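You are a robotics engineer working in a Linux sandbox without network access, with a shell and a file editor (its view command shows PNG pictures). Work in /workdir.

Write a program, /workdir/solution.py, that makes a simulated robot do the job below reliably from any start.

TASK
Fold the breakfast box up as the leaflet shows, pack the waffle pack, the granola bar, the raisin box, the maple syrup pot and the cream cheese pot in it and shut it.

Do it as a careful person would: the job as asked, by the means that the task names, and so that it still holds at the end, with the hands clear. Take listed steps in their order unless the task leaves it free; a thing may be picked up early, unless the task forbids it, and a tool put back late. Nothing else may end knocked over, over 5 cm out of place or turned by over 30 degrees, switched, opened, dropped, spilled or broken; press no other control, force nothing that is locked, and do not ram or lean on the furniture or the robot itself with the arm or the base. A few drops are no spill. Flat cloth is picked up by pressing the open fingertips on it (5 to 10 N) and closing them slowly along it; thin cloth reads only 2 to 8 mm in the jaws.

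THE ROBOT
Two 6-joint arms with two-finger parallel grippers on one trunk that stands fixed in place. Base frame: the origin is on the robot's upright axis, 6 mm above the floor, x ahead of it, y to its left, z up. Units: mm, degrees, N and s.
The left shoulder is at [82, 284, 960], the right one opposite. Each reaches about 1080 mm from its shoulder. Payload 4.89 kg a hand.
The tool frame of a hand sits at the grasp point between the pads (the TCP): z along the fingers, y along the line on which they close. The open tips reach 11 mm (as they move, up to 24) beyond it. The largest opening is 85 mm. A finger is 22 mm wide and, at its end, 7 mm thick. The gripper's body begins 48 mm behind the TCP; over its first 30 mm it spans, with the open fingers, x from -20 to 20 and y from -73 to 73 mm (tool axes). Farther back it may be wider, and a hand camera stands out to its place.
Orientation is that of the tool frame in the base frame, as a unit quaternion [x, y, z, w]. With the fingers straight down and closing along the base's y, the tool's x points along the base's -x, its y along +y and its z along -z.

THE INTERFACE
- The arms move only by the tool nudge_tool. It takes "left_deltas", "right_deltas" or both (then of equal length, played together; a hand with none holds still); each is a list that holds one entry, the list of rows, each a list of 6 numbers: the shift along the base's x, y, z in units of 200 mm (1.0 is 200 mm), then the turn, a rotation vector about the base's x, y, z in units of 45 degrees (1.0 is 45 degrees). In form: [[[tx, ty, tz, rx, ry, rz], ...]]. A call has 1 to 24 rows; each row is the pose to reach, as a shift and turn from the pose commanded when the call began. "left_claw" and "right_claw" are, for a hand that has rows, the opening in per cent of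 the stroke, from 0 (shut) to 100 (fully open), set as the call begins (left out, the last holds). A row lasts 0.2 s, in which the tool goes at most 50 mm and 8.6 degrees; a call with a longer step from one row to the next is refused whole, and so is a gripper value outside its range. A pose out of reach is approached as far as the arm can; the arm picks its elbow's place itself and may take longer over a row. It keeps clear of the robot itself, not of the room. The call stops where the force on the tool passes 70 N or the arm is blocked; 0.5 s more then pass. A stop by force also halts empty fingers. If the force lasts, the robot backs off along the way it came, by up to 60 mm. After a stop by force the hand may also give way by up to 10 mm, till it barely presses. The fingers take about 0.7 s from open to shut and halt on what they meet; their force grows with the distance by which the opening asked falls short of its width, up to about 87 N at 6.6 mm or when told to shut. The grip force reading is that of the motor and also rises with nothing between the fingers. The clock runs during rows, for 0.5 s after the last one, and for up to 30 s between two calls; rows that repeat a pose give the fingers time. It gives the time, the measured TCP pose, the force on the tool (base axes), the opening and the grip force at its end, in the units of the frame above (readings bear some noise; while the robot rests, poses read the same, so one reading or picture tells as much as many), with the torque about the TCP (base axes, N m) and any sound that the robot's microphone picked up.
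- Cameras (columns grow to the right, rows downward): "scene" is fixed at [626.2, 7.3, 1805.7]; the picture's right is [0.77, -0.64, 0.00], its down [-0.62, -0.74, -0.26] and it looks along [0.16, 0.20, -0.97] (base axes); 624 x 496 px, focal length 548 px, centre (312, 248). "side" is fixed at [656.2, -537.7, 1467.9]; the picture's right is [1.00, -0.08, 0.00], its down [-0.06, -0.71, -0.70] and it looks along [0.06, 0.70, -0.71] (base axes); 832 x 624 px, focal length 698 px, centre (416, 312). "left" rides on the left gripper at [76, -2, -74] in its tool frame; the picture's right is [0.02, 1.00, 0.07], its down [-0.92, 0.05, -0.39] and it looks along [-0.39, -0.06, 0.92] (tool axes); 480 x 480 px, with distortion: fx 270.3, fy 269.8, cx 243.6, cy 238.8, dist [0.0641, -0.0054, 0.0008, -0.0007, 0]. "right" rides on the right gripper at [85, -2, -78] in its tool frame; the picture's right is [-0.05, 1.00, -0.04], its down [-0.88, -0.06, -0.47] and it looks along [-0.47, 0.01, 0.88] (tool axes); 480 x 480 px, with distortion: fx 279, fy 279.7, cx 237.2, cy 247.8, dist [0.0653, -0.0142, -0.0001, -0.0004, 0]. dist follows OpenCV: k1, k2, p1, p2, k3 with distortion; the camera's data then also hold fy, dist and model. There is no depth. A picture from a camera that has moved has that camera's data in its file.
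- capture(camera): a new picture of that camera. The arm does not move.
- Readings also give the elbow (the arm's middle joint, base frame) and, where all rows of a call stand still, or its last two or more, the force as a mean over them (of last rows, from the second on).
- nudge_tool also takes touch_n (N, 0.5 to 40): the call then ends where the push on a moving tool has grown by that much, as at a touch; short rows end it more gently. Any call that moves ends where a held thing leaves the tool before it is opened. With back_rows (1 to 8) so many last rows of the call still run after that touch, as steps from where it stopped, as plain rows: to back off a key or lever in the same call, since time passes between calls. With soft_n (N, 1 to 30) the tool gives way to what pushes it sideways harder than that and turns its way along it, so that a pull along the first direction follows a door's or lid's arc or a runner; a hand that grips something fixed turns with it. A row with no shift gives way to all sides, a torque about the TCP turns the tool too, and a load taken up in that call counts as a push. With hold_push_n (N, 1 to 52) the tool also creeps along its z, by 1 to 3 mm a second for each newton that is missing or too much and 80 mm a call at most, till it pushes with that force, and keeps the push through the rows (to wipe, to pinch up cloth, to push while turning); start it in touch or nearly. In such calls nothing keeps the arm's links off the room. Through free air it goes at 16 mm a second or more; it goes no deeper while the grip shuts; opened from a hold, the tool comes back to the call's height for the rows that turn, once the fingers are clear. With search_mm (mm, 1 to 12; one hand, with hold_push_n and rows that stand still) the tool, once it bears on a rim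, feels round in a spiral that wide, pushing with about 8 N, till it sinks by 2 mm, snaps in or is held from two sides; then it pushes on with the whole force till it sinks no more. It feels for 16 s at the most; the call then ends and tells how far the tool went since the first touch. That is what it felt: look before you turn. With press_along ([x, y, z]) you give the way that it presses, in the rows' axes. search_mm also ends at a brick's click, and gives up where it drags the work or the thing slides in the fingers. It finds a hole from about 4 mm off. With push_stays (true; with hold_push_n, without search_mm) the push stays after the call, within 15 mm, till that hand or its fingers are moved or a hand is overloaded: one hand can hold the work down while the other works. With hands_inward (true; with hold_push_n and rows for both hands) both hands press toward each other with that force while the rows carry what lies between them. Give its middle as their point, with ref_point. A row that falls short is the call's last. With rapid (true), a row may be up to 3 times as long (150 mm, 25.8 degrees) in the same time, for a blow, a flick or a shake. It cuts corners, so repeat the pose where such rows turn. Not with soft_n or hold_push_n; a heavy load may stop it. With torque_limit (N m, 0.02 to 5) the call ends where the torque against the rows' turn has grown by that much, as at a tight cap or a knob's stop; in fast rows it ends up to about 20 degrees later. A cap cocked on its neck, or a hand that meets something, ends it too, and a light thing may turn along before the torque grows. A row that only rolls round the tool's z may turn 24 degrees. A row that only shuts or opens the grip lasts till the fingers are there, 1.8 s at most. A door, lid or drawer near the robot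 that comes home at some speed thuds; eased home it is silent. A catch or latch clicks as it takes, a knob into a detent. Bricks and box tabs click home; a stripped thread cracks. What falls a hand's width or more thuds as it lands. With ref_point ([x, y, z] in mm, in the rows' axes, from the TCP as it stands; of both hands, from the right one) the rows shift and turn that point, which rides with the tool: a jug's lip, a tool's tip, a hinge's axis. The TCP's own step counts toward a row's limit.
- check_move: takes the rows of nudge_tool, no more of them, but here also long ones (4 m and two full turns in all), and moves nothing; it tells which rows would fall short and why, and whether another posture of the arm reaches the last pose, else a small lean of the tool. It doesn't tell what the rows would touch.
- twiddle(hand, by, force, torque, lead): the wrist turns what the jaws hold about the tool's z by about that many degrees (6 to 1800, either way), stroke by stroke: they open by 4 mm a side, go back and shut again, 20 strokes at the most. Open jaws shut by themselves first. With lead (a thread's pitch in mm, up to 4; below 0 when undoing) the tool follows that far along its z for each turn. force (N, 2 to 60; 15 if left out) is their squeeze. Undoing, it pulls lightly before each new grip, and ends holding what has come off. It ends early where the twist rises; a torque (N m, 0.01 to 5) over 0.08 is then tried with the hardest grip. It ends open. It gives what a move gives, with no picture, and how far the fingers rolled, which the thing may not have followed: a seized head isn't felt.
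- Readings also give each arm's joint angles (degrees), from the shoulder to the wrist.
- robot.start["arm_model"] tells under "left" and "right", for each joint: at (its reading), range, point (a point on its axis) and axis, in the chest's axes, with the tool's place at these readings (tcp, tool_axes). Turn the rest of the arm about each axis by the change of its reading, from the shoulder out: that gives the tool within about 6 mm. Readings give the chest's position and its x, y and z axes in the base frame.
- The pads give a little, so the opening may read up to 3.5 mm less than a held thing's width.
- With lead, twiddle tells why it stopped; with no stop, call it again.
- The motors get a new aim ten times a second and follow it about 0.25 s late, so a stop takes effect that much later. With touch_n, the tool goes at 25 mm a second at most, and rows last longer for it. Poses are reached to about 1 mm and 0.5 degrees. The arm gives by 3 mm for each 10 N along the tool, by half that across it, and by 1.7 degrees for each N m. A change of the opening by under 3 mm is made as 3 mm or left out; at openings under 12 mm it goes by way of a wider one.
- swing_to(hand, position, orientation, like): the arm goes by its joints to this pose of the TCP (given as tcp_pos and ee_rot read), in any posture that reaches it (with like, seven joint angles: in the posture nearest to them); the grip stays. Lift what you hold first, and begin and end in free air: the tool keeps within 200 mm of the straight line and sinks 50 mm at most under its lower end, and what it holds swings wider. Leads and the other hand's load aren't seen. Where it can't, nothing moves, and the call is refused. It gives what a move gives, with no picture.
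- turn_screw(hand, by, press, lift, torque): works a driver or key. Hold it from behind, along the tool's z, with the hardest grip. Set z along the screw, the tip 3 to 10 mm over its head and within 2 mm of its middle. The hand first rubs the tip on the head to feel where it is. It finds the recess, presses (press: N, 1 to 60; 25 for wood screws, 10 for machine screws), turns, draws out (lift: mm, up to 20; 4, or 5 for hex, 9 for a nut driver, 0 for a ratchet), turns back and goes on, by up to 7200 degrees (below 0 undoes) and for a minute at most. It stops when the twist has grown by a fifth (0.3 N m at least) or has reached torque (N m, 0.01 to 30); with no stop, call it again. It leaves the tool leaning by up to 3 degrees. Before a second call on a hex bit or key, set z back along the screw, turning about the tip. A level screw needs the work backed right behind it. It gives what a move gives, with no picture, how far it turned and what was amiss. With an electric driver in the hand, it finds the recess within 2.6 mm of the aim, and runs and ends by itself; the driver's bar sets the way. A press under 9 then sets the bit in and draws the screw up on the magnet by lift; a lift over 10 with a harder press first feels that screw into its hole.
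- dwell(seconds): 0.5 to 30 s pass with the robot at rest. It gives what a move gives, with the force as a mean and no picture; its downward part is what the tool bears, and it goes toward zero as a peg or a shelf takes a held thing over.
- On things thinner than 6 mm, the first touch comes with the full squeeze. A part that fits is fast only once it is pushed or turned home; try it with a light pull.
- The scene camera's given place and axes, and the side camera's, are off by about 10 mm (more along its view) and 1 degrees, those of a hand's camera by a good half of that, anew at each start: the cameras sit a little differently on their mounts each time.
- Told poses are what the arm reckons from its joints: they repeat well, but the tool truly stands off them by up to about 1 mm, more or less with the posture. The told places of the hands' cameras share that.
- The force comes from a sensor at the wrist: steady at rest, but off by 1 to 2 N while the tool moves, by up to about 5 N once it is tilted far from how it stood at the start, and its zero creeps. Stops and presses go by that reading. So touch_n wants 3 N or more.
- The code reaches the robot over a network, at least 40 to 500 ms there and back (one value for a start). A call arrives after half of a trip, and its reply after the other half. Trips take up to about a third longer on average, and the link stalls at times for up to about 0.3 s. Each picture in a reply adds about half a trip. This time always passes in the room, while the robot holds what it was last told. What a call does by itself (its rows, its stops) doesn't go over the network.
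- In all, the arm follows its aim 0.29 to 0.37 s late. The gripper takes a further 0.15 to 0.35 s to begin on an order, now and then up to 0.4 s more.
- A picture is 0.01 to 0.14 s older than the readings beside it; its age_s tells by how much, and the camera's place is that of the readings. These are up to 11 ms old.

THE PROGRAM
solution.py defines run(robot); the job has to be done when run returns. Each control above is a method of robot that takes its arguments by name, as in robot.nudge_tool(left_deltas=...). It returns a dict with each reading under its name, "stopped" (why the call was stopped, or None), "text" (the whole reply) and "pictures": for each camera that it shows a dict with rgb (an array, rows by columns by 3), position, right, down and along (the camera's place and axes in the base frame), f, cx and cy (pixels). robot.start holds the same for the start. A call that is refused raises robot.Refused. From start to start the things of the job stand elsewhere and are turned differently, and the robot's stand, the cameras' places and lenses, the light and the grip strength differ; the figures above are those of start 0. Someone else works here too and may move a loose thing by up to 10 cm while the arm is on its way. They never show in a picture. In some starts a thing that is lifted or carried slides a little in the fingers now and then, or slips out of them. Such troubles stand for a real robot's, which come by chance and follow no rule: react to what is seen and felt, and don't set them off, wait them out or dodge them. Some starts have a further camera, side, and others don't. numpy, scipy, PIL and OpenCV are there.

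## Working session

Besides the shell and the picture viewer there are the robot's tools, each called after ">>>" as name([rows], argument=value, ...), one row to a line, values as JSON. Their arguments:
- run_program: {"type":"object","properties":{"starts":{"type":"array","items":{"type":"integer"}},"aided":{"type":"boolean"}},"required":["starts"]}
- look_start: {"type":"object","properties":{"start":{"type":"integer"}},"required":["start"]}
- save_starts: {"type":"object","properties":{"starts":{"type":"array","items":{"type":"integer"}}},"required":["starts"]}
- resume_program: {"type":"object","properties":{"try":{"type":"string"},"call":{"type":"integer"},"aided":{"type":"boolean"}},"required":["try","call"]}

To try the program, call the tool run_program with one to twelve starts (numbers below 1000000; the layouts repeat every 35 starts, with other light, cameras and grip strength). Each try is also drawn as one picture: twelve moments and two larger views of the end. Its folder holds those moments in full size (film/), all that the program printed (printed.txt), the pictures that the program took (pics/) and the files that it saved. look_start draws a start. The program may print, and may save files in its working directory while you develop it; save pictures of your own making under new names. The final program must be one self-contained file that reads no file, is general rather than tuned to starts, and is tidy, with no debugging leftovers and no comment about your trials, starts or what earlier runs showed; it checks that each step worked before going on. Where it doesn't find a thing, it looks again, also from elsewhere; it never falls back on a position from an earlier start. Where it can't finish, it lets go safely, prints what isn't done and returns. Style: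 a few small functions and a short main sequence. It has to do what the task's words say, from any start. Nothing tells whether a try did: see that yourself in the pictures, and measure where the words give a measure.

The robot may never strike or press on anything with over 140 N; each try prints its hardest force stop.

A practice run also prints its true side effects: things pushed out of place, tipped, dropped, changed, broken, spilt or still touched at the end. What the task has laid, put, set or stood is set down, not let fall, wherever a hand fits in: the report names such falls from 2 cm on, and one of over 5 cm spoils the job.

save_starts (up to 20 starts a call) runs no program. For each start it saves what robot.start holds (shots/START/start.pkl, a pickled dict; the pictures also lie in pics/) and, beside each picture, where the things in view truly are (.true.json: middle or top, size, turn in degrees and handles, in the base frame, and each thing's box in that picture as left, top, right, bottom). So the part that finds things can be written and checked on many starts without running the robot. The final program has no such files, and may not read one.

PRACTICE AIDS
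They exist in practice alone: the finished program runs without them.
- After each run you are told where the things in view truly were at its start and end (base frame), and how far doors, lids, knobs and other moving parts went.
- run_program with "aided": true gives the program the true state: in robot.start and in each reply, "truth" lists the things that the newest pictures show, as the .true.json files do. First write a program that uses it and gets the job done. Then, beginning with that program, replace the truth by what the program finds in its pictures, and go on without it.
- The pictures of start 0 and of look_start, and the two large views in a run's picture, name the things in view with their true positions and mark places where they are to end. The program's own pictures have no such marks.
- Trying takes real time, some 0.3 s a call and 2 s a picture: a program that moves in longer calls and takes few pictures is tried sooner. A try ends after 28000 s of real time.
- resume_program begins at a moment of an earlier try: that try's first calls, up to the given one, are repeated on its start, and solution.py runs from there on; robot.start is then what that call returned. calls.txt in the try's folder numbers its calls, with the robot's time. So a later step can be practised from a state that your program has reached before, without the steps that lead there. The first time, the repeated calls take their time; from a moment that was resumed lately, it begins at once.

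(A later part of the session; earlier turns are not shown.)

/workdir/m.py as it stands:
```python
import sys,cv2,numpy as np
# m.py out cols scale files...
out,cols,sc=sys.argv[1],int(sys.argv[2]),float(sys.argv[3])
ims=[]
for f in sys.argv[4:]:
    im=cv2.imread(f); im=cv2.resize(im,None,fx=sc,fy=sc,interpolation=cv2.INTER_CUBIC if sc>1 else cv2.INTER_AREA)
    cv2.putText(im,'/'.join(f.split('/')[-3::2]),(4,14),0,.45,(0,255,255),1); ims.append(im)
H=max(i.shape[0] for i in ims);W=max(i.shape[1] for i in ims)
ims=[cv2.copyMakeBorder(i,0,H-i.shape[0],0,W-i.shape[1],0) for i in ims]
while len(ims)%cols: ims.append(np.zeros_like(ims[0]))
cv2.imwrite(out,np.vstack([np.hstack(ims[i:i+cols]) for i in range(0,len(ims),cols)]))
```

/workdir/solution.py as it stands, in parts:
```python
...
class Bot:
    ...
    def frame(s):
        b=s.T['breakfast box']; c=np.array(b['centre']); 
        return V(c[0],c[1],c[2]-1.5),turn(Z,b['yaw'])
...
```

View /workdir/v/a.png

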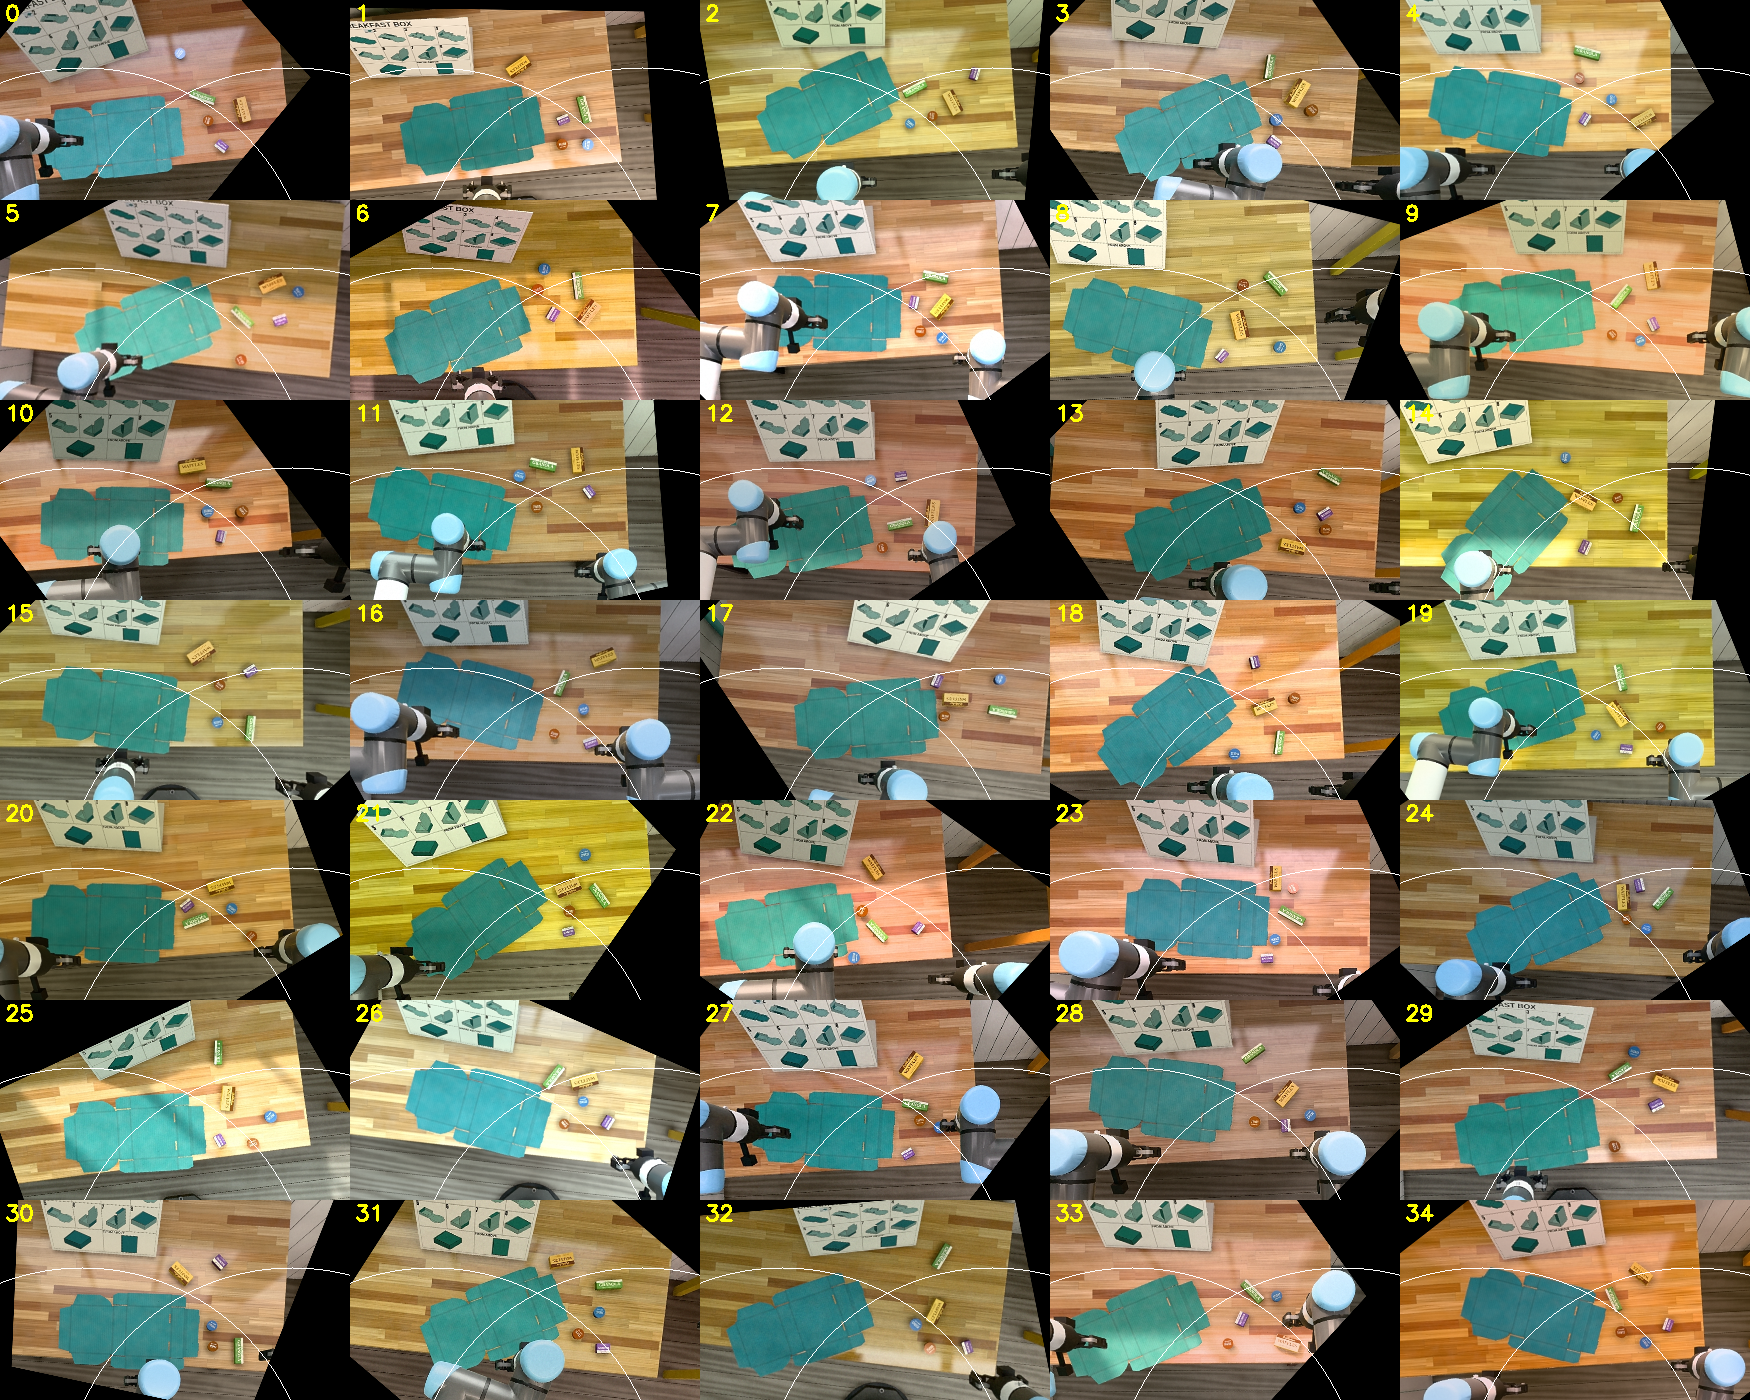

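```bash
cd /workdir
cat > core.py <<'E'
import cv2
import numpy as np
from scipy.optimize import least_squares
from scipy.spatial.transform import Rotation

X, Y, Z = np.eye(3)
DOWN = Rotation.from_quat([0, 1, 0, 0])     # fingers down, closing along y, camera toward -x


class Failed(Exception):
    """A step that could not be done."""


def vec(*values):
    return np.array(values, float)


def turn(axis, degrees):
    return Rotation.from_rotvec(np.radians(degrees) * axis)


def polar(radius, degrees):
    return turn(Z, degrees).apply(radius * X)


def attitude(camera, toward=0.0, lean=0.0):
    """Fingers down, the camera at one bearing and the wrist leaning toward another."""
    return turn(polar(1, toward + 90), lean) * turn(Z, camera - 180) * DOWN


def fingertip(gap=0.0, finger=0):
    """Tool point between the tips, or at the inner edge of the +y or -y finger's tip."""
    return vec(0, finger * gap / 2, np.sqrt(57.15 ** 2 - (gap / 2 - 5.7) ** 2) - 32.85)


class Frame:
    """A place and a heading on the table."""

    def __init__(self, origin, yaw=0.0):
        self.origin, self.yaw, self.rot = vec(*origin), yaw, turn(Z, yaw)

    def world(self, point):
        return self.origin + self.rot.apply(point)

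    def local(self, point):
        return self.rot.inv().apply(point - self.origin)

    def child(self, x, y, yaw=0.0):
        return Frame(self.world((x, y, 0)), self.yaw + yaw)


class Hand:
    """One arm with its gripper and camera."""

    def __init__(self, robot, name, readings):
        self.robot, self.name, self.readings = robot, name, readings
        self.aim = self.pose()

    def pose(self):
        return vec(*self.readings[self.name + "_tcp_pos"]), Rotation.from_quat(self.readings[self.name + "_ee_rot"])

    def force(self):
        return vec(*self.readings[self.name + "_contact_force"])

    def gap(self):
        return self.readings[self.name + "_finger_gap"]

    def where(self, frame, tip=fingertip()):
        position, rot = self.pose()
        return frame.local(position + rot.apply(tip))

    def rows(self, poses):
        position, rot = self.aim
        return {self.name + "_deltas": [[[*(p - position) / 200, *(r * rot.inv()).as_rotvec(degrees=True) / 45]
                                         for p, r in poses]]}

    def follow(self, way, gap=None, step=45.0, **options):
        """Goes straight through the TCP poses; tells whether it got to the end."""
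        poses, (p0, r0) = [], self.aim
        for p, r in way:
            twist = (r * r0.inv()).as_rotvec()
            count = int(max(np.linalg.norm(p - p0) / step, np.degrees(np.linalg.norm(twist)) / 8)) + 1
            poses += [(p0 + (p - p0) * t, Rotation.from_rotvec(twist * t) * r0) for t in np.arange(1, count + 1) / count]
            p0, r0 = p, r
        claw = {} if gap is None else {self.name + "_claw": float(np.clip(gap / 0.85, 0, 100))}
        for first in range(0, len(poses), 24):
            part = poses[first:first + 24]
            self.readings.update(self.robot.nudge_tool(**self.rows(part), **claw, **options))
            self.aim, claw = part[-1], {}
            lag = np.linalg.norm(self.pose()[0] - self.aim[0])
            if self.readings["stopped"] or lag > 2.5 + 0.7 * np.linalg.norm(self.force()):
                self.aim = self.pose()
                return False
        return True

    def move(self, frame, *way, tip=fingertip(), **options):
        """Takes a point of the tool through (point, attitude) pairs given in a frame."""
        return self.follow([(frame.world(p) - (frame.rot * r).apply(tip), frame.rot * r) for p, r in way], **options)

    def shift(self, by=0.0, **options):
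        return self.follow([(self.aim[0] + by, self.aim[1])], **options)

    def wait(self, seconds):
        self.readings.update(self.robot.dwell(seconds=seconds))
E
cat > dbg.py <<'E'
import builtins
np.set_printoptions(precision=1,suppress=True,linewidth=200)
LOG=open('log.txt','w')
def print(*a): builtins.print(*a,file=LOG,flush=True)
SH={'back wall':'BW','lid':'LID','left back ear':'lbe','left lid wing':'lw','right back ear':'rbe','right lid wing':'rw','left side':'LS','lid flap':'flap','right side':'RS','left front ear':'lfe','right front ear':'rfe','front wall':'FW','wall top':'WT','inner wall':'IW'}
PIV={'back wall':(0,91.5),'front wall':(0,-91.5),'left side':(-101.5,0),'right side':(101.5,0)}
class Spy:
    def __init__(s,robot):
        global SPY
        SPY=s; s.r=robot; s.start=robot.start; s.Refused=robot.Refused; s.T={}; s.n=0; s.shown={}; s.now={}; s.note(robot.start,'start')
    def note(s,r,name):
        if r.get('truth'):
            s.now={t['name']:t for t in r['truth']}; s.T.update(s.now)
        ex=[l for l in r['text'].split('\n') if l and not l.startswith(('time','left_','right_','chest'))]
        if ex and name in('nudge_tool','dwell','swing_to'): print('   !',s.n,*[e[:170] for e in ex])
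    def __getattr__(s,name):
        def f(**k):
            r=getattr(s.r,name)(**k); s.n+=1; s.note(r,name); return r
        return f
def true_box(z):
    bx=SPY.T['breakfast box']; A=[(0,0)];P=[bx['centre'][:2]]
    for n,p in PIV.items():
        t=SPY.now.get('breakfast box '+n)
        if t: A.append(p);P.append(t['pivot'][:2])
    A=np.array(A,float)@[1,1j];P=np.array(P)@[1,1j]
    w=((P-P.mean())*np.conj(A-A.mean())).sum()+4000*np.exp(1j*np.radians(bx['yaw'])); w/=abs(w); c=P.mean()-w*A.mean()
    return Frame((c.real,c.imag,z),np.degrees(np.angle(w)))
def log(tag,h=None,fr=None,tip=fingertip()):
    b=SPY.T.get('breakfast box',{})
    st={SH[n[14:]]:round(t['now']) for n,t in sorted(SPY.now.items()) if 'now' in t}
    if b: st['box']=tuple(int(v) for v in (*b['centre'],b['yaw'],b['tilt']))
    a=' '.join(f'{k}={v}' for k,v in st.items() if SPY.shown.get(k,0)!=v); SPY.shown.update(st)
    s=f'{h.name[0]}{h.where(fr,tip)} F{fr.rot.inv().apply(h.force())} g{h.gap():.0f}' if h else ''
    print(SPY.n,tag,' '.join(s.split()),'|',a)
E
cat > f1.py <<'E'
def hold(hand, frame, x, y, rot, force=25.0):
    hand.move(frame, ((x, y, 110), rot), ((x, y, 10), rot), gap=0)
    free = hand.force()
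    hand.move(frame, ((x, y, -2), rot), step=6)
    for _ in range(2):
        hand.shift((hand.force() - free - force * Z) / (4, 4, 2.5), step=5)
    log('hold', hand, frame)

def rise(hand, frame, height=110):
    hand.shift((height - hand.where(frame)[2]) * Z)

def arc(radius, angle, behind=1.8):
    return vec(0, 0, 1.5) + turn(Y, -angle).apply((radius, 0, -behind))

def scoop(hand, crease, width, side):
    tip = fingertip(85, side)
    rot = lambda lean: attitude(90 * side, 0, lean)
    hand.move(crease, ((width + 7, 0, 90), rot(3)), ((width + 7, 0, 8), rot(3)), tip=tip, gap=85)
    free = hand.force()
    hand.move(crease, ((width + 7, 0, -1), rot(3)), tip=tip); log('down', hand, crease, tip)
    for x in np.arange(width + 2, width - 12, -2.0):
        hand.move(crease, ((x, 0, -1.5), rot(3)), tip=tip, step=3); log(f' in {x}', hand, crease, tip)
        if (hand.force() - free) @ crease.rot.apply(X) > 6: break
    radius = hand.where(crease, tip)[0] - 3
    hand.move(crease, ((radius, 0, -2), rot(3)), tip=tip); log('push', hand, crease, tip)
    hand.move(crease, *[(arc(radius, a), rot(3 - .3 * a)) for a in np.linspace(2, 48, 18)], tip=tip); log('arc', hand, crease, tip)
    hand.move(crease, ((width + 12, 0, 40), rot(3)), ((width + 12, 0, 4), rot(15)), tip=tip); log('off', hand, crease, tip)

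def fold(hand, crease, width, side, angle):
    scoop(hand, crease, width, side)
    tip = fingertip(85, side)
    rot = lambda lean: attitude(90 * side, 0, lean)
    hand.move(crease, *[(arc(width - np.interp(a, [5, 45, 70], [1, 6, 11]), a), rot(np.interp(a, [50, 100], [15, 3]))) for a in np.linspace(5, angle, 20)], tip=tip)
    log('fold', hand, crease, tip)
    hand.wait(7); log('dwell', hand, crease, tip)
    hand.move(crease, *[(arc(width - 5, a), rot(3)) for a in (120, 90, 65)], ((25, 0, 80), rot(3)), tip=tip); log('rel', hand, crease, tip)

def drag(hand, box, goal, y, camera):
    rot = attitude(camera)
    hand.move(box, ((-106, y, 80), rot), gap=40)
    hand.move(box, ((-104, y, 22), rot))
    hand.move(box, ((-101.5, y, 22), rot), gap=0); hand.wait(.5); log('grip', hand, box)
    way = [Frame(box.origin + (goal.origin - box.origin) * t, box.yaw + (goal.yaw - box.yaw) * t) for t in np.linspace(0, 1, 12)]
    hand.follow([(f.world((-101.5, y, 22+24)), f.rot * rot) for f in way]); log('drag', hand, goal)
    hand.shift(gap=40); rise(hand, goal); log('free', hand, goal)

def ear(hand, box, s, e, rot):
    def spot(a, r=38):
        c, sn, _ = polar(1, a); n = 4 * abs(c) + 11 * abs(sn) + 3
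        return vec(s * (108.5 - r * sn + n * c), e * (88.2 + r * c + n * sn), 38)
    hand.move(box, (spot(-15) + 50 * Z, rot), (spot(-15), rot), gap=0); log('ear', hand, box)
    hand.move(box, *[(spot(a), rot) for a in np.linspace(0, 90, 7)]); log('ear90', hand, box)
    hand.move(box, *[(spot(a), rot) for a in np.linspace(100, 155, 5)]); log('ear155', hand, box)
    hand.wait(7)
    hand.move(box, (spot(120), rot), (spot(120) + 50 * Z, rot)); log('ear rel', hand, box)

def park(hand, box):
    s = 1 if hand.name == 'left' else -1
    hand.follow([(box.world((-20, s * 220, 170)), hand.aim[1])])
E
cat > g1.py <<'E'
def run(robot):
    robot=Spy(robot); rd=dict(robot.start); L,R=Hand(robot,'left',rd),Hand(robot,'right',rd)
    z=734.1; box=true_box(z)
    hold(L,box,55,0,attitude(180,90,25))
    fold(R,box.child(-101.5,-50,180),53,1,141)
    rise(L,box); park(L,box)
    box=true_box(z); goal=Frame((640,246,z),3)
    drag(R,box,goal,-50,-90); box=true_box(z)
    robot.capture(camera='side')
    hold(R,box,-25,-15,attitude(180,-100,25))
    fold(L,box.child(101.5,40,0),53,1,141)
    box=true_box(z)
    ear(L,box,1,1,attitude(90)); 
    robot.capture(camera='side')
    ear(L,box,-1,1,attitude(90,90,10))
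    robot.capture(camera='side')
E
cat core.py dbg.py f1.py g1.py > solution.py
cat > lg <<'E'
#!/bin/bash
cat $(ls -d /workdir/runs/*|tail -1)/log.txt
E
chmod +x lg
```

```text
(no output)
```

>>> run_program(starts=[0], aided=true)

```text
start 0: the program ran to its end; ended at 125 s after 54 calls; force stops 0; side effects: bb box is still touched; picture: runs/014_start0/film.png
truly, at the start (base frame, mm): breakfast box middle [710.0, 246.0, 736.0], turned 6.0 degrees; waffle pack middle [809.0, -193.0, 744.0], turned 14.0 degrees; breakfast box inside top [709.0, 248.0, 737.0], turned 6.0 degrees; granola bar middle [861.0, -39.0, 743.0], turned 70.0 degrees; raisin box middle [667.0, -111.0, 744.0], turned 52.0 degrees; maple syrup pot middle [768.0, -60.0, 743.0], turned -18.0 degrees; cream cheese pot middle [1035.0, 48.0, 743.0], turned -37.0 degrees; breakfast box back wall middle [698.0, 364.0, 736.0], turned to -0.0 degrees (shut 90.0, open 0.0); breakfast box lid middle [687.0, 477.0, 736.0], turned to 0.0 degrees (shut 90.0, open 0.0); breakfast box left back ear middle [571.0, 351.0, 736.0], turned to 0.0 degrees (shut 90.0, open 0.0); breakfast box left lid wing middle [570.0, 469.0, 736.0], turned to 0.0 degrees (shut 90.0, open 0.0); breakfast box right back ear middle [826.0, 376.0, 736.0], turned to 0.0 degrees (shut 90.0, open 0.0); breakfast box right lid wing middle [804.0, 491.0, 736.0], turned to 0.0 degrees (shut 90.0, open 0.0); breakfast box left side middle [582.0, 234.0, 736.0], turned to 0.0 degrees (shut 90.0, open 0.0); breakfast box lid flap middle [677.0, 585.0, 736.0], turned to 0.0 degrees (shut 90.0, open 0.0); breakfast box right side middle [837.0, 259.0, 736.0], turned to 0.0 degrees (shut 90.0, open 0.0)
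truly, at the end (base frame, mm): breakfast box middle [713.0, 231.0, 736.0], turned -3.0 degrees; waffle pack middle [809.0, -193.0, 744.0], turned 14.0 degrees; breakfast box inside top [713.0, 233.0, 737.0], turned -3.0 degrees; granola bar middle [861.0, -39.0, 743.0], turned 70.0 degrees; raisin box middle [667.0, -111.0, 744.0], turned 52.0 degrees; maple syrup pot middle [768.0, -60.0, 743.0], turned -18.0 degrees; cream cheese pot middle [1035.0, 48.0, 743.0], turned -37.0 degrees; breakfast box front wall middle [706.0, 113.0, 736.0], turned to 0.4 degrees (shut 90.0, open 0.0); breakfast box left side middle [585.0, 239.0, 738.0], turned to 4.3 degrees (shut 90.0, open 0.0); breakfast box left back ear middle [592.0, 356.0, 738.0], turned to -0.0 degrees (shut 90.0, open 0.0); breakfast box right side middle [819.0, 225.0, 762.0], turned to 79.2 degrees (shut 90.0, open 0.0); breakfast box wall top middle [704.0, 83.0, 736.0], turned to 0.5 degrees (shut 90.0, open 0.0); breakfast box back wall middle [720.0, 349.0, 736.0], turned to 0.0 degrees (shut 90.0, open 0.0); breakfast box left front ear middle [578.0, 121.0, 738.0], turned to 1.1 degrees (shut 90.0, open 0.0); breakfast box inner wall middle [702.0, 54.0, 737.0], turned to -0.0 degrees (shut 90.0, open 0.0); breakfast box right front ear middle [813.0, 107.0, 762.0], turned to -1.3 degrees (shut 90.0, open 0.0)
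truly, parts that move: breakfast box back wall turns from 90 (shut) to 0 (open) degrees: -0 at the start, -10 to -0 on the way, 0 at the end; breakfast box lid turns from 90 (shut) to 0 (open) degrees: 0 at the start, 0 to 0 on the way, -0 at the end; breakfast box left back ear turns from 90 (shut) to 0 (open) degrees: 0 at the start, 0 to 0 on the way, -0 at the end; breakfast box left lid wing turns from 90 (shut) to 0 (open) degrees: 0 at the start, 0 to 0.1 on the way, 0.1 at the end; breakfast box right back ear turns from 90 (shut) to 0 (open) degrees: 0 at the start, -0.9 to 16.8 on the way, 1.8 at the end; breakfast box right lid wing turns from 90 (shut) to 0 (open) degrees: 0 at the start, 0 to 0 on the way, 0 at the end; breakfast box left side turns from 90 (shut) to 0 (open) degrees: 0 at the start, 0 to 4.3 on the way, 4.3 at the end; breakfast box lid flap turns from 90 (shut) to 0 (open) degrees: 0 at the start, 0 to 0 on the way, 0 at the end
```

```bash
cd /workdir && ./lg; ls $(ls -d runs/*|tail -1)/pics
```

```text
   ! 1 left joints allow a turn about the tool's z of: [170.0, -170.0]
   ! 2 left joints allow a turn about the tool's z of: [170.0, -170.0]
   ! 3 left joints allow a turn about the tool's z of: [170.0, -170.0]
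   ! 4 left joints allow a turn about the tool's z of: [170.0, -170.0]
4 hold l[54.6 -0.1 2.9] F[ 1.3 -0.9 22.8] g0 | box=(710, 246, 736, 6, 0)
   ! 5 right joints allow a turn about the tool's z of: [230.0, -120.0]
   ! 6 right joints allow a turn about the tool's z of: [230.0, -120.0]
6 down r[60.9 0.2 -0.3] F[-0.4 0.3 0. ] g85 | 
   ! 7 right joints allow a turn about the tool's z of: [230.0, -110.0]
7  in 55.0 r[55.4 0. -1. ] F[-0.1 0.5 0.5] g85 | 
   ! 8 right joints allow a turn about the tool's z of: [230.0, -110.0]
8  in 53.0 r[53.1 -0. -1.1] F[ 0.7 -0.2 0.7] g85 | box=(710, 247, 736, 6, 0)
   ! 9 right joints allow a turn about the tool's z of: [230.0, -110.0]
9  in 51.0 r[52.9 -0. -1.1] F[ 3. 0. -0.1] g85 | 
   ! 10 right joints allow a turn about the tool's z of: [230.0, -110.0]
10  in 49.0 r[52.7 -0.1 -0.9] F[11.3 2.1 1.3] g86 | 
   ! 11 right joints allow a turn about the tool's z of: [230.0, -110.0]
11 push r[52.7 -0.1 -1.2] F[8.3 1.7 3. ] g86 | 
   ! 12 right joints allow a turn about the tool's z of: [230.0, -110.0]
12 arc r[34.7 0.2 37.5] F[-0.1 1. -0.5] g85 | LS=4
   ! 13 right joints allow a turn about the tool's z of: [230.0, -120.0]
13 off r[65.2 0.1 4.8] F[-0.3 -0.1 0.7] g85 | 
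   ! 14 right joints allow a turn about the tool's z of: [230.0, -110.0]
14 fold r[-31.4 -0.2 30. ] F[-0.5 -0.4 0.4] g85 | 
15 dwell r[-31.3 -0.2 30. ] F[-0.4 -0.4 0.4] g85 | 
   ! 16 right joints allow a turn about the tool's z of: [230.0, -110.0]
16 rel r[25. 0.1 80.1] F[-0.7 -0.3 -0.3] g85 | 
   ! 17 left joints allow a turn about the tool's z of: [170.0, -170.0]
   ! 18 left joints allow a turn about the tool's z of: [150.0, -190.0]
   ! 19 right joints allow a turn about the tool's z of: [230.0, -110.0]
   ! 20 right joints allow a turn about the tool's z of: [230.0, -110.0]
   ! 21 right joints allow a turn about the tool's z of: [230.0, -110.0]
22 grip r[-101.4 -50.6 22. ] F[ 0.7 -0.1 0.3] g0 | box=(709, 247, 736, 6, 0)
   ! 23 right joints allow a turn about the tool's z of: [220.0, -120.0]
23 drag r[-101.1 -49.7 22.3] F[ 0.3 -0.5 0.1] g0 | 
   ! 24 right joints allow a turn about the tool's z of: [220.0, -120.0]
   ! 25 right joints allow a turn about the tool's z of: [220.0, -120.0]
25 free r[-101.6 -50.2 109.4] F[-0. -0.6 -0.4] g40 | 
   ! 27 right joints allow a turn about the tool's z of: [140.0, -200.0]
   ! 28 right joints allow a turn about the tool's z of: [140.0, -200.0]
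   ! 29 right joints allow a turn about the tool's z of: [140.0, -200.0]
   ! 30 right joints allow a turn about the tool's z of: [140.0, -200.0]
30 hold r[-24.8 -15.5 3.8] F[-1.5 -2.3 22.1] g0 | 
   ! 31 left joints allow a turn about the tool's z of: [90.0, -260.0]
   ! 32 left joints allow a turn about the tool's z of: [90.0, -260.0]
32 down l[59.9 0.4 0.3] F[-0.4 -1.8 3.1] g85 | 
   ! 33 left joints allow a turn about the tool's z of: [90.0, -260.0]
33  in 55.0 l[56.2 1. 0.1] F[2.4 0.3 3. ] g85 | 
   ! 34 left joints allow a turn about the tool's z of: [90.0, -260.0]
34  in 53.0 l[53.7 0.9 0.1] F[ 2.3 -0.3 2.5] g85 | 
   ! 35 left joints allow a turn about the tool's z of: [90.0, -260.0]
35  in 51.0 l[52.6 1. 0.1] F[ 3.6 -0.3 1.7] g85 | 
   ! 36 left joints allow a turn about the tool's z of: [90.0, -260.0]
36  in 49.0 l[52.3 1.1 0.1] F[ 9.3 -0.6 0.1] g85 | 
   ! 37 left joints allow a turn about the tool's z of: [90.0, -260.0]
37 push l[52.3 1.2 0.1] F[ 8.9 -0.4 0.3] g85 | 
   ! 38 left joints allow a turn about the tool's z of: [90.0, -260.0]
38 arc l[36.3 1.6 37.6] F[ 6.8 0.8 -0.5] g85 | RS=44
   ! 39 left joints allow a turn about the tool's z of: [90.0, -260.0]
39 off l[65. 0.6 3.5] F[ 0.6 -0.3 0.1] g85 | RS=18
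   ! 40 left joints allow a turn about the tool's z of: [90.0, -260.0]
40 fold l[-30.5 0.6 32.4] F[ 2.2 -0.3 4.3] g85 | RS=134
41 dwell l[-30.6 0.7 32.2] F[ 1.9 -0.1 4.3] g85 | rbe=-1 rfe=-1 RS=135
   ! 42 left joints allow a turn about the tool's z of: [90.0, -260.0]
42 rel l[25.6 0.6 80.6] F[ 0.1 -0.3 -0.3] g85 | RS=79
   ! 43 left joints allow a turn about the tool's z of: [80.0, -260.0]
43 ear l[127.6 123.3 38.1] F[ 0.2 -0.4 0.5] g0 | 
   ! 44 left joints allow a turn about the tool's z of: [80.0, -260.0]
44 ear90 l[ 76.4 110.1 42.8] F[15.1 15.8 5.7] g0 | BW=-10 FW=2 lfe=2 rbe=17 rfe=-2 RS=125 box=(708, 247, 739, 6, 2)
   ! 45 left joints allow a turn about the tool's z of: [80.0, -260.0]
45 ear155 l[81.8 61.2 41.8] F[-2.7 4.9 7.8] g0 | BW=0 FW=0 lfe=1 rbe=0 rfe=-1 RS=131 box=(713, 230, 736, -3, 0)
   ! 47 left joints allow a turn about the tool's z of: [80.0, -260.0]
47 ear rel l[67.9 82.6 87.2] F[ 0.3 -0. -1. ] g0 | rbe=2 RS=79
   ! 49 left joints allow a turn about the tool's z of: [70.0, -270.0]
49 ear l[-127.6 123.1 37.5] F[ 0.5 0. -0.1] g0 | 
   ! 50 left joints allow a turn about the tool's z of: [80.0, -270.0]
50 ear90 l[-71. 102.7 38. ] F[-0.6 0.3 -0.7] g0 | box=(713, 231, 736, -3, 0)
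   ! 51 left joints allow a turn about the tool's z of: [80.0, -260.0]
51 ear155 l[-82.1 58.7 37.8] F[ 0.1 -0. 0. ] g0 | 
   ! 53 left joints allow a turn about the tool's z of: [80.0, -260.0]
53 ear rel l[-68.1 82.5 86.9] F[ 0.1 -0.4 -0.3] g0 | 
000_left.json
000_left.png
000_right.json
000_right.png
000_scene.json
000_scene.png
000_side.json
000_side.png
034_side.json
034_side.png
064_side.json
064_side.png
072_side.json
072_side.png
```

```bash
cd /workdir && sed -i "s/not l.startswith(('time','left_','right_','chest'))/not l.startswith(('time','left_','right_','chest')) and 'joints allow' not in l/" dbg.py && cat >> core.py <<'E'

    def twist(self, position, rot):
        """The last joint's angle, roughly: zero with the camera toward the shoulder."""
        wrist = position - 242 * rot.apply(Z) - vec(60, 420 if self.name == "left" else -420, 0)
        ahead = np.arctan2(wrist[1], wrist[0]) + np.arcsin(133 / np.hypot(*wrist[:2])) * (1 if self.name == "left" else -1)
        across = rot.inv().apply(polar(1, np.degrees(ahead) + 90))
        return np.degrees(np.arctan2(across[0], across[1]))

    def fly(self, frame, point, rot, tip=fingertip(), height=110.0, **options):
        """Goes up, across and down to a point, rolling the way that the wrist allows."""
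        p0, r0 = self.aim
        r1 = frame.rot * rot
        p1 = frame.world(point) - r1.apply(tip)
        over0, over1 = (vec(*p[:2], max(p[2], frame.origin[2] + height + 24)) for p in (p0, p1))
        roll = self.twist(p1, r1) - self.twist(p0, r0)
        tilt = (r1 * (r0 * turn(Z, roll)).inv()).as_rotvec()
        across = [(over0 + (over1 - over0) * t, Rotation.from_rotvec(tilt * t) * r0 * turn(Z, roll * t))
                  for t in np.linspace(0, 1, 3)]
        return self.follow(across + [(p1, r1)], **options)
E
cat > f1.py <<'E'
def hold(hand, frame, x, y, rot, force=30.0):
    hand.fly(frame, (x, y, 10), rot, gap=0)
    free = hand.force()
    hand.move(frame, ((x, y, -2), rot), step=6)
    for _ in range(2):
        hand.shift((hand.force() - free - force * Z) / (4, 4, 2.5), step=5)
    log('hold', hand, frame)

def rise(hand, frame, height=110):
    hand.shift((height - hand.where(frame)[2]) * Z)

def arc(radius, angle, behind=1.8):
    return vec(0, 0, 1.5) + turn(Y, -angle).apply((radius, 0, -behind))

def scoop(hand, crease, width, side, push=4):
    tip = fingertip(85, side)
    rot = lambda lean: attitude(90 * side, 0, lean)
    hand.fly(crease, (width + 7, 0, 8), rot(3), tip=tip, gap=85)
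    free = hand.force()
    hand.move(crease, ((width + 7, 0, -1.5), rot(3)), tip=tip); log('down', hand, crease, tip)
    for x in np.arange(width + 1, width - 12, -2.0):
        hand.move(crease, ((x, 0, -1.5), rot(3)), tip=tip, step=3)
        if (hand.force() - free) @ crease.rot.apply(X) > 6: break
    radius = hand.where(crease, tip)[0] - push
    hand.move(crease, ((radius, 0, -2), rot(3)), tip=tip); log('push', hand, crease, tip)
    for a0 in (0,10,20,30):
      hand.move(crease, *[(arc(radius, a), rot(3 - .3 * a)) for a in np.linspace(a0+2.5, a0+10, 4)], tip=tip); log('arc', hand, crease, tip)
    hand.move(crease, ((width + 10, 0, 35), rot(3)), ((width + 10, 0, 1), rot(15)), tip=tip); log('off', hand, crease, tip)

def fold(hand, crease, width, side, angle):
    scoop(hand, crease, width, side)
    tip = fingertip(85, side)
    rot = lambda lean: attitude(90 * side, 0, lean)
    hand.move(crease, *[(arc(width - np.interp(a, [5, 45, 70], [3, 7, 11]), a), rot(np.interp(a, [50, 100], [15, 3]))) for a in np.linspace(1, angle, 22)], tip=tip)
    hand.wait(7); log('dwell', hand, crease, tip)
    hand.move(crease, *[(arc(width - 5, a), rot(3)) for a in (120, 90, 65)], ((25, 0, 80), rot(3)), tip=tip); log('rel', hand, crease, tip)

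def drag(hand, box, goal, y, camera):
    rot = attitude(camera)
    hand.fly(box, (-106, y, 25), rot, gap=40, height=80)
    hand.move(box, ((-101.5, y, 25), rot), gap=0); hand.wait(.5); log('grip', hand, box)
    way = [Frame(box.origin + (goal.origin - box.origin) * t, box.yaw + (goal.yaw - box.yaw) * t) for t in np.linspace(0, 1, 12)]
    hand.follow([(f.world((-101.5, y, 25+24)), f.rot * rot) for f in way]); log('drag', hand, goal)
    hand.shift(gap=40); rise(hand, goal); log('free', hand, goal)

def ear(hand, box, s, e, angle=147):
    hinge = lambda a: box.child(101.5 * s, 88.2 * e, 90 * e + s * e * a)
    pose = lambda a, side: (hinge(a).world((33, 0, 36 + 24)), hinge(a).rot * attitude(side))
    side = min((0, 180), key=lambda c: max(abs(hand.twist(*pose(a, c))) for a in range(0, angle + 10, 10)))
    hand.fly(hinge(0), (33, -5 * s * e, 36), attitude(side), gap=35, height=80); log(f'ear {side} {hand.twist(*hand.aim):.0f} {hand.readings[hand.name+"_joint angles"][-1]}', hand, box)
    hand.follow([pose(0, side)], gap=0); hand.wait(.5); log('grip', hand, box)
    hand.follow([pose(a, side) for a in np.linspace(0, 90, 13)]); log('ear90', hand, box)
    hand.follow([pose(a, side) for a in np.linspace(90, angle, 9)]); log('ear', hand, box)
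    hand.wait(7); print(hand.readings[hand.name+'_torque'])
    hand.follow([pose(a, side) for a in np.linspace(angle, 88, 9)])
    hand.shift(gap=25); rise(hand, box, 80); log('ear rel', hand, box)

def park(hand, box):
    s = 1 if hand.name == 'left' else -1
    hand.fly(box, (-20, s * 220, 170), attitude(180))
E
cat > g1.py <<'E'
def run(robot):
    robot=Spy(robot); rd=dict(robot.start); L,R=Hand(robot,'left',rd),Hand(robot,'right',rd)
    z=734.1; box=true_box(z)
    hold(L,box,55,0,attitude(180,90,25))
    fold(R,box.child(-101.5,-50,180),53,1,141)
    park(L,box)
    box=true_box(z); goal=Frame((640,246,z),3)
    drag(R,box,goal,-50,-90); box=true_box(z)
    hold(R,box,-25,-15,attitude(180,-100,25))
    fold(L,box.child(101.5,40,0),53,1,141)
    box=true_box(z)
    ear(L,box,1,1); 
    ear(L,box,-1,1)
    robot.capture(camera='side')
    park(R,box)
    hold(L,box,-10,25,attitude(180,100,25))
    box=true_box(z)
    ear(R,box,1,-1); 
    ear(R,box,-1,-1)
    robot.capture(camera='side')
E
cat core.py dbg.py f1.py g1.py > solution.py
```

```text
(no output)
```

>>> run_program(starts=[0], aided=true)

```text
start 0: the program ran to its end; ended at 213 s after 86 calls; force stops 0; side effects: bb box is still touched; picture: runs/015_start0/film.png
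truly, at the start (base frame, mm): breakfast box middle [710.0, 246.0, 736.0], turned 6.0 degrees; waffle pack middle [809.0, -193.0, 744.0], turned 14.0 degrees; breakfast box inside top [709.0, 248.0, 737.0], turned 6.0 degrees; granola bar middle [861.0, -39.0, 743.0], turned 70.0 degrees; raisin box middle [667.0, -111.0, 744.0], turned 52.0 degrees; maple syrup pot middle [768.0, -60.0, 743.0], turned -18.0 degrees; cream cheese pot middle [1035.0, 48.0, 743.0], turned -37.0 degrees; breakfast box back wall middle [698.0, 364.0, 736.0], turned to -0.0 degrees (shut 90.0, open 0.0); breakfast box lid middle [687.0, 477.0, 736.0], turned to 0.0 degrees (shut 90.0, open 0.0); breakfast box left back ear middle [571.0, 351.0, 736.0], turned to 0.0 degrees (shut 90.0, open 0.0); breakfast box left lid wing middle [570.0, 469.0, 736.0], turned to 0.0 degrees (shut 90.0, open 0.0); breakfast box right back ear middle [826.0, 376.0, 736.0], turned to 0.0 degrees (shut 90.0, open 0.0); breakfast box right lid wing middle [804.0, 491.0, 736.0], turned to 0.0 degrees (shut 90.0, open 0.0); breakfast box left side middle [582.0, 234.0, 736.0], turned to 0.0 degrees (shut 90.0, open 0.0); breakfast box lid flap middle [677.0, 585.0, 736.0], turned to 0.0 degrees (shut 90.0, open 0.0); breakfast box right side middle [837.0, 259.0, 736.0], turned to 0.0 degrees (shut 90.0, open 0.0)
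truly, at the end (base frame, mm): breakfast box middle [640.0, 246.0, 736.0], turned 3.0 degrees; waffle pack middle [809.0, -193.0, 744.0], turned 14.0 degrees; breakfast box inside top [640.0, 248.0, 737.0], turned 3.0 degrees; granola bar middle [861.0, -39.0, 743.0], turned 70.0 degrees; raisin box middle [667.0, -111.0, 744.0], turned 52.0 degrees; maple syrup pot middle [768.0, -60.0, 743.0], turned -18.0 degrees; cream cheese pot middle [1035.0, 48.0, 743.0], turned -37.0 degrees; breakfast box left front ear middle [568.0, 152.0, 767.0], turned to 86.9 degrees (shut 90.0, open 0.0); breakfast box left back ear middle [558.0, 332.0, 767.0], turned to 86.9 degrees (shut 90.0, open 0.0); breakfast box back wall middle [634.0, 365.0, 736.0], turned to 0.0 degrees (shut 90.0, open 0.0); breakfast box left side middle [534.0, 240.0, 762.0], turned to 79.8 degrees (shut 90.0, open 0.0); breakfast box right back ear middle [713.0, 340.0, 767.0], turned to 86.9 degrees (shut 90.0, open 0.0); breakfast box right side middle [747.0, 252.0, 762.0], turned to 79.2 degrees (shut 90.0, open 0.0); breakfast box front wall middle [647.0, 128.0, 736.0], turned to 0.0 degrees (shut 90.0, open 0.0); breakfast box wall top middle [649.0, 99.0, 736.0], turned to -0.0 degrees (shut 90.0, open 0.0); breakfast box inner wall middle [650.0, 69.0, 736.0], turned to -0.0 degrees (shut 90.0, open 0.0)
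truly, parts that move: breakfast box back wall turns from 90 (shut) to 0 (open) degrees: -0 at the start, -0 to -0 on the way, 0 at the end; breakfast box lid turns from 90 (shut) to 0 (open) degrees: 0 at the start, 0 to 0 on the way, -0 at the end; breakfast box left back ear turns from 90 (shut) to 0 (open) degrees: 0 at the start, -1.3 to 147 on the way, 86.9 at the end; breakfast box left lid wing turns from 90 (shut) to 0 (open) degrees: 0 at the start, 0 to 0 on the way, 0 at the end; breakfast box right back ear turns from 90 (shut) to 0 (open) degrees: 0 at the start, -0.1 to 147.1 on the way, 86.9 at the end; breakfast box right lid wing turns from 90 (shut) to 0 (open) degrees: 0 at the start, 0 to 0 on the way, 0 at the end; breakfast box left side turns from 90 (shut) to 0 (open) degrees: 0 at the start, 0 to 135.2 on the way, 79.8 at the end; breakfast box lid flap turns from 90 (shut) to 0 (open) degrees: 0 at the start, 0 to 0 on the way, 0 at the end
```

```bash
cd /workdir && ./lg; ls $(ls -d runs/*|tail -1)/pics/*side.png
```

```text
4 hold l[55. 0.1 2.9] F[-2.8 0.4 29.6] g0 | box=(710, 246, 736, 6, 0)
6 down r[60.8 -0.1 -0.5] F[-0.5 -0.8 0. ] g85 | 
10 push r[52.5 0.1 -1.4] F[11.8 2.2 2.4] g86 | 
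11 arc r[52.1 0.1 6.9] F[ 9. 0.7 -1.9] g85 | LS=9
12 arc r[50.5 0. 14.5] F[ 8.2 0.1 -2.4] g85 | LS=17
13 arc r[46.5 -0.1 24. ] F[ 7.8 0.7 -0.7] g85 | LS=28
14 arc r[41.5 0. 32.1] F[7.2 0.5 1.1] g85 | LS=39
15 off r[63. 0.1 0.9] F[-0.1 -0.1 -0.2] g85 | LS=14
17 dwell r[-31.6 -0.3 32.9] F[1.6 0.6 5. ] g85 | lfe=-2 LS=135
18 rel r[24.7 -0.1 80. ] F[-0.9 -0.2 -0.5] g85 | lfe=-1 LS=79
22 grip r[-101.2 -50. 25.4] F[ 0. -0.6 1. ] g3 | lbe=-1 LS=90 box=(710, 247, 736, 6, 0)
23 drag r[-101.1 -49.5 25.2] F[ 1.4 -0.6 1.1] g3 | box=(641, 246, 736, 3, 0)
25 free r[-101.6 -49.6 110.3] F[ 0.2 -0.2 0.4] g40 | LS=80 box=(640, 246, 736, 3, 0)
29 hold r[-24.5 -15. 3.9] F[-0. -0.9 27.4] g0 | LS=79
31 down l[59.1 -0.2 0.3] F[-0.1 0.3 2.9] g85 | 
35 push l[51.9 0.8 0.3] F[14.4 0.9 0.1] g85 | 
36 arc l[50.6 1. 8.7] F[12.8 0.8 -1.7] g86 | RS=10 box=(640, 247, 736, 3, 0)
37 arc l[48.3 1.4 16.8] F[12.3 1.3 -1.2] g85 | RS=18
38 arc l[44.9 1.5 24.9] F[10. 3.2 -0.7] g85 | RS=28
39 arc l[40.1 1.3 32.4] F[8.1 1.3 0.3] g85 | RS=38
40 off l[63.2 -0.3 1.3] F[0.4 0.4 0.2] g85 | RS=14
42 dwell l[-30.4 0. 32.5] F[ 1. -0.1 4. ] g85 | RS=134
43 rel l[25.3 0.1 79.8] F[-0.1 0. -0.8] g85 | RS=79
44 ear 0 94 -94.0 l[106.5 121.5 36. ] F[0.2 0.1 0.1] g35 | 
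46 grip l[101.7 121.4 36.2] F[1. 0.5 1.2] g3 | RS=89
47 ear90 l[68. 88.3 36.2] F[-1.8 -0.8 1.2] g3 | rbe=90 RS=90
48 ear l[83.4 59.7 36.4] F[-3.1 -3.3 2. ] g3 | rbe=147
[-0.01, 0.05, 0.0]
52 ear rel l[68.5 89.2 79.7] F[ 0.1 -0.1 -0.4] g25 | rbe=87 RS=79
53 ear 180 -84 83.8 l[-106.6 121.5 36.3] F[ 0.1 -0. 0.4] g35 | 
55 grip l[-101.1 121. 36.2] F[-0.1 -2.7 1.5] g3 | lbe=0 LS=90
56 ear90 l[-68.2 88.2 35.9] F[0.4 0.6 1.5] g3 | lbe=90
57 ear l[-83.1 60.7 35.9] F[0.4 2.2 2. ] g3 | lbe=147
[-0.07, 0.04, -0.01]
61 ear rel l[-68.2 89.3 80. ] F[ 0.2 -0.3 -0.8] g25 | lbe=87 LS=80
67 hold l[-10.3 25. 3.5] F[-3.2 -1.4 29.7] g0 | box=(640, 246, 736, 3, 0)
68 ear 0 -63 -63.5 r[ 106.4 -121.4 37.2] F[ 0.3 -0.1 0.1] g35 | 
70 grip r[ 101.8 -121.7 37.1] F[ 0.4 -1.3 3.6] g3 | RS=90
71 ear90 r[ 67.7 -87.8 37. ] F[-1.3 -0.2 3.9] g3 | rfe=90 box=(640, 247, 736, 3, 0)
72 ear r[ 82.9 -59.1 36.9] F[0.6 2.8 2.2] g3 | rfe=147 box=(640, 246, 736, 3, 0)
[-0.01, 0.11, 0.05]
76 ear rel r[ 68.7 -89.3 78.8] F[0.8 0.3 0.1] g25 | rfe=87 RS=79
77 ear 180 124 124.5 r[-106.8 -121.1 35.8] F[ 1.1 -0.2 0.7] g35 | 
79 grip r[-101.6 -121.1 36.3] F[-1.2 -0.5 0.3] g3 | lfe=0 LS=90
80 ear90 r[-68.1 -88. 36. ] F[1.3 0.7 1.9] g3 | lfe=90
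81 ear r[-82.8 -59.7 36.4] F[1.5 2.4 1.8] g3 | lfe=147
[-0.1, 0.03, -0.03]
85 ear rel r[-68.4 -89.6 79.1] F[1.1 0.2 0. ] g25 | lfe=87 LS=80
runs/015_start0/pics/000_side.png
runs/015_start0/pics/082_side.png
runs/015_start0/pics/112_side.png
```

```bash
cd /workdir && python3 m.py v/a.png 2 0.9 runs/015_start0/pics/082_side.png runs/015_start0/pics/112_side.png; tail -3 runs/015_start0/calls.txt | cut -c1-200
```

```text
84 211.9 s nudge_tool
85 212.9 s nudge_tool
86 213.1 s capture
```

View /workdir/v/a.png

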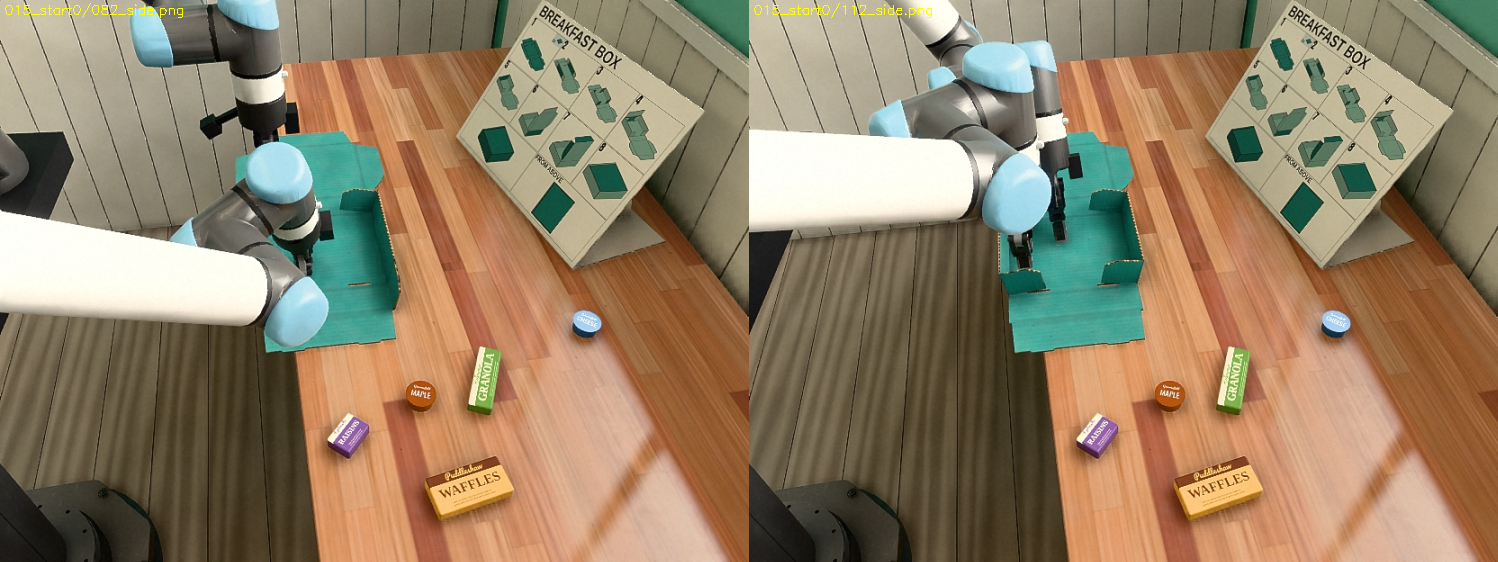

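```bash
cd /workdir
cat > f2.py <<'E'
def front(hand, box):
    crease = box.child(0, -91.5, -90)      # x outward, y = box x
    under = attitude(-90, -50, 45)
    spot = lambda a, r, n, y: arc(r, a, n) + y * Y
    hand.fly(crease, spot(0, 90, 25, -135), under, gap=0); log('beside', hand, box)
    hand.move(crease, (spot(0, 90, 25, -88), under)); log('under', hand, box)
    hand.move(crease, *[(spot(a, 90, 25 - a * .25, -88), under) for a in np.linspace(0, 35, 6)]); log('35', hand, box)
    hand.robot.capture(camera='side')
    hand.move(crease, *[(spot(a, 90, 25 - a * .25, -88), under) for a in np.linspace(40, 75, 6)]); log('75', hand, box)
    hand.move(crease, (spot(30, 100, 25, -88), under)); log('rel', hand, box)
    G = 42; tip = fingertip(G, 1); y = -25
    rot = lambda lean: attitude(-90, 0, lean)
    hand.move(crease, ((115, y, 45), rot(25)), tip=tip, gap=G); log('behind', hand, box, tip)
    hand.move(crease, *[(spot(a, 88, 6, y), rot(25 - (a-30) * .2)) for a in np.linspace(30, 90, 10)], tip=tip); log('90', hand, box, tip)
    top = lambda a, r, n: arc(r, a, n) + vec(-3.4, y, 53)
    for a0 in (90, 120, 150):
        hand.move(crease, *[(top(a, 35, np.interp(a, [90, 180], [9, 1.5])), rot(13 - (a - 90) / 7)) for a in np.linspace(a0 + 7.5, a0 + 30, 4)], tip=tip); log('roll', hand, box, tip)
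    hand.robot.capture(camera='side')
    for z in (45, 35, 22):
        hand.move(crease, ((-38, y, z), rot(0)), tip=tip, step=5); log('down', hand, box, tip)
    for g in (34, 26, 18, 12, 6):
        hand.move(crease, ((min(-3.4, 3 - g / 2), y, 22), rot(0)), tip=fingertip(g), gap=g); log('pinch', hand, box)
    hand.wait(1); log('pinch', hand, box)
    hand.shift(gap=30); rise(hand, box); log('free', hand, box)
    hand.robot.capture(camera='side')
E
cat > g2.py <<'E'
def run(robot):
    robot=Spy(robot); rd=dict(robot.start); L,R=Hand(robot,'left',rd),Hand(robot,'right',rd)
    z=734.1; R.wait(.5); box=true_box(z)
    park(R,box)
    hold(L,box,35,30,attitude(180,95,25))
    front(R,box)
E
cat core.py dbg.py f1.py f2.py g2.py > solution.py
```

```text
(no output)
```

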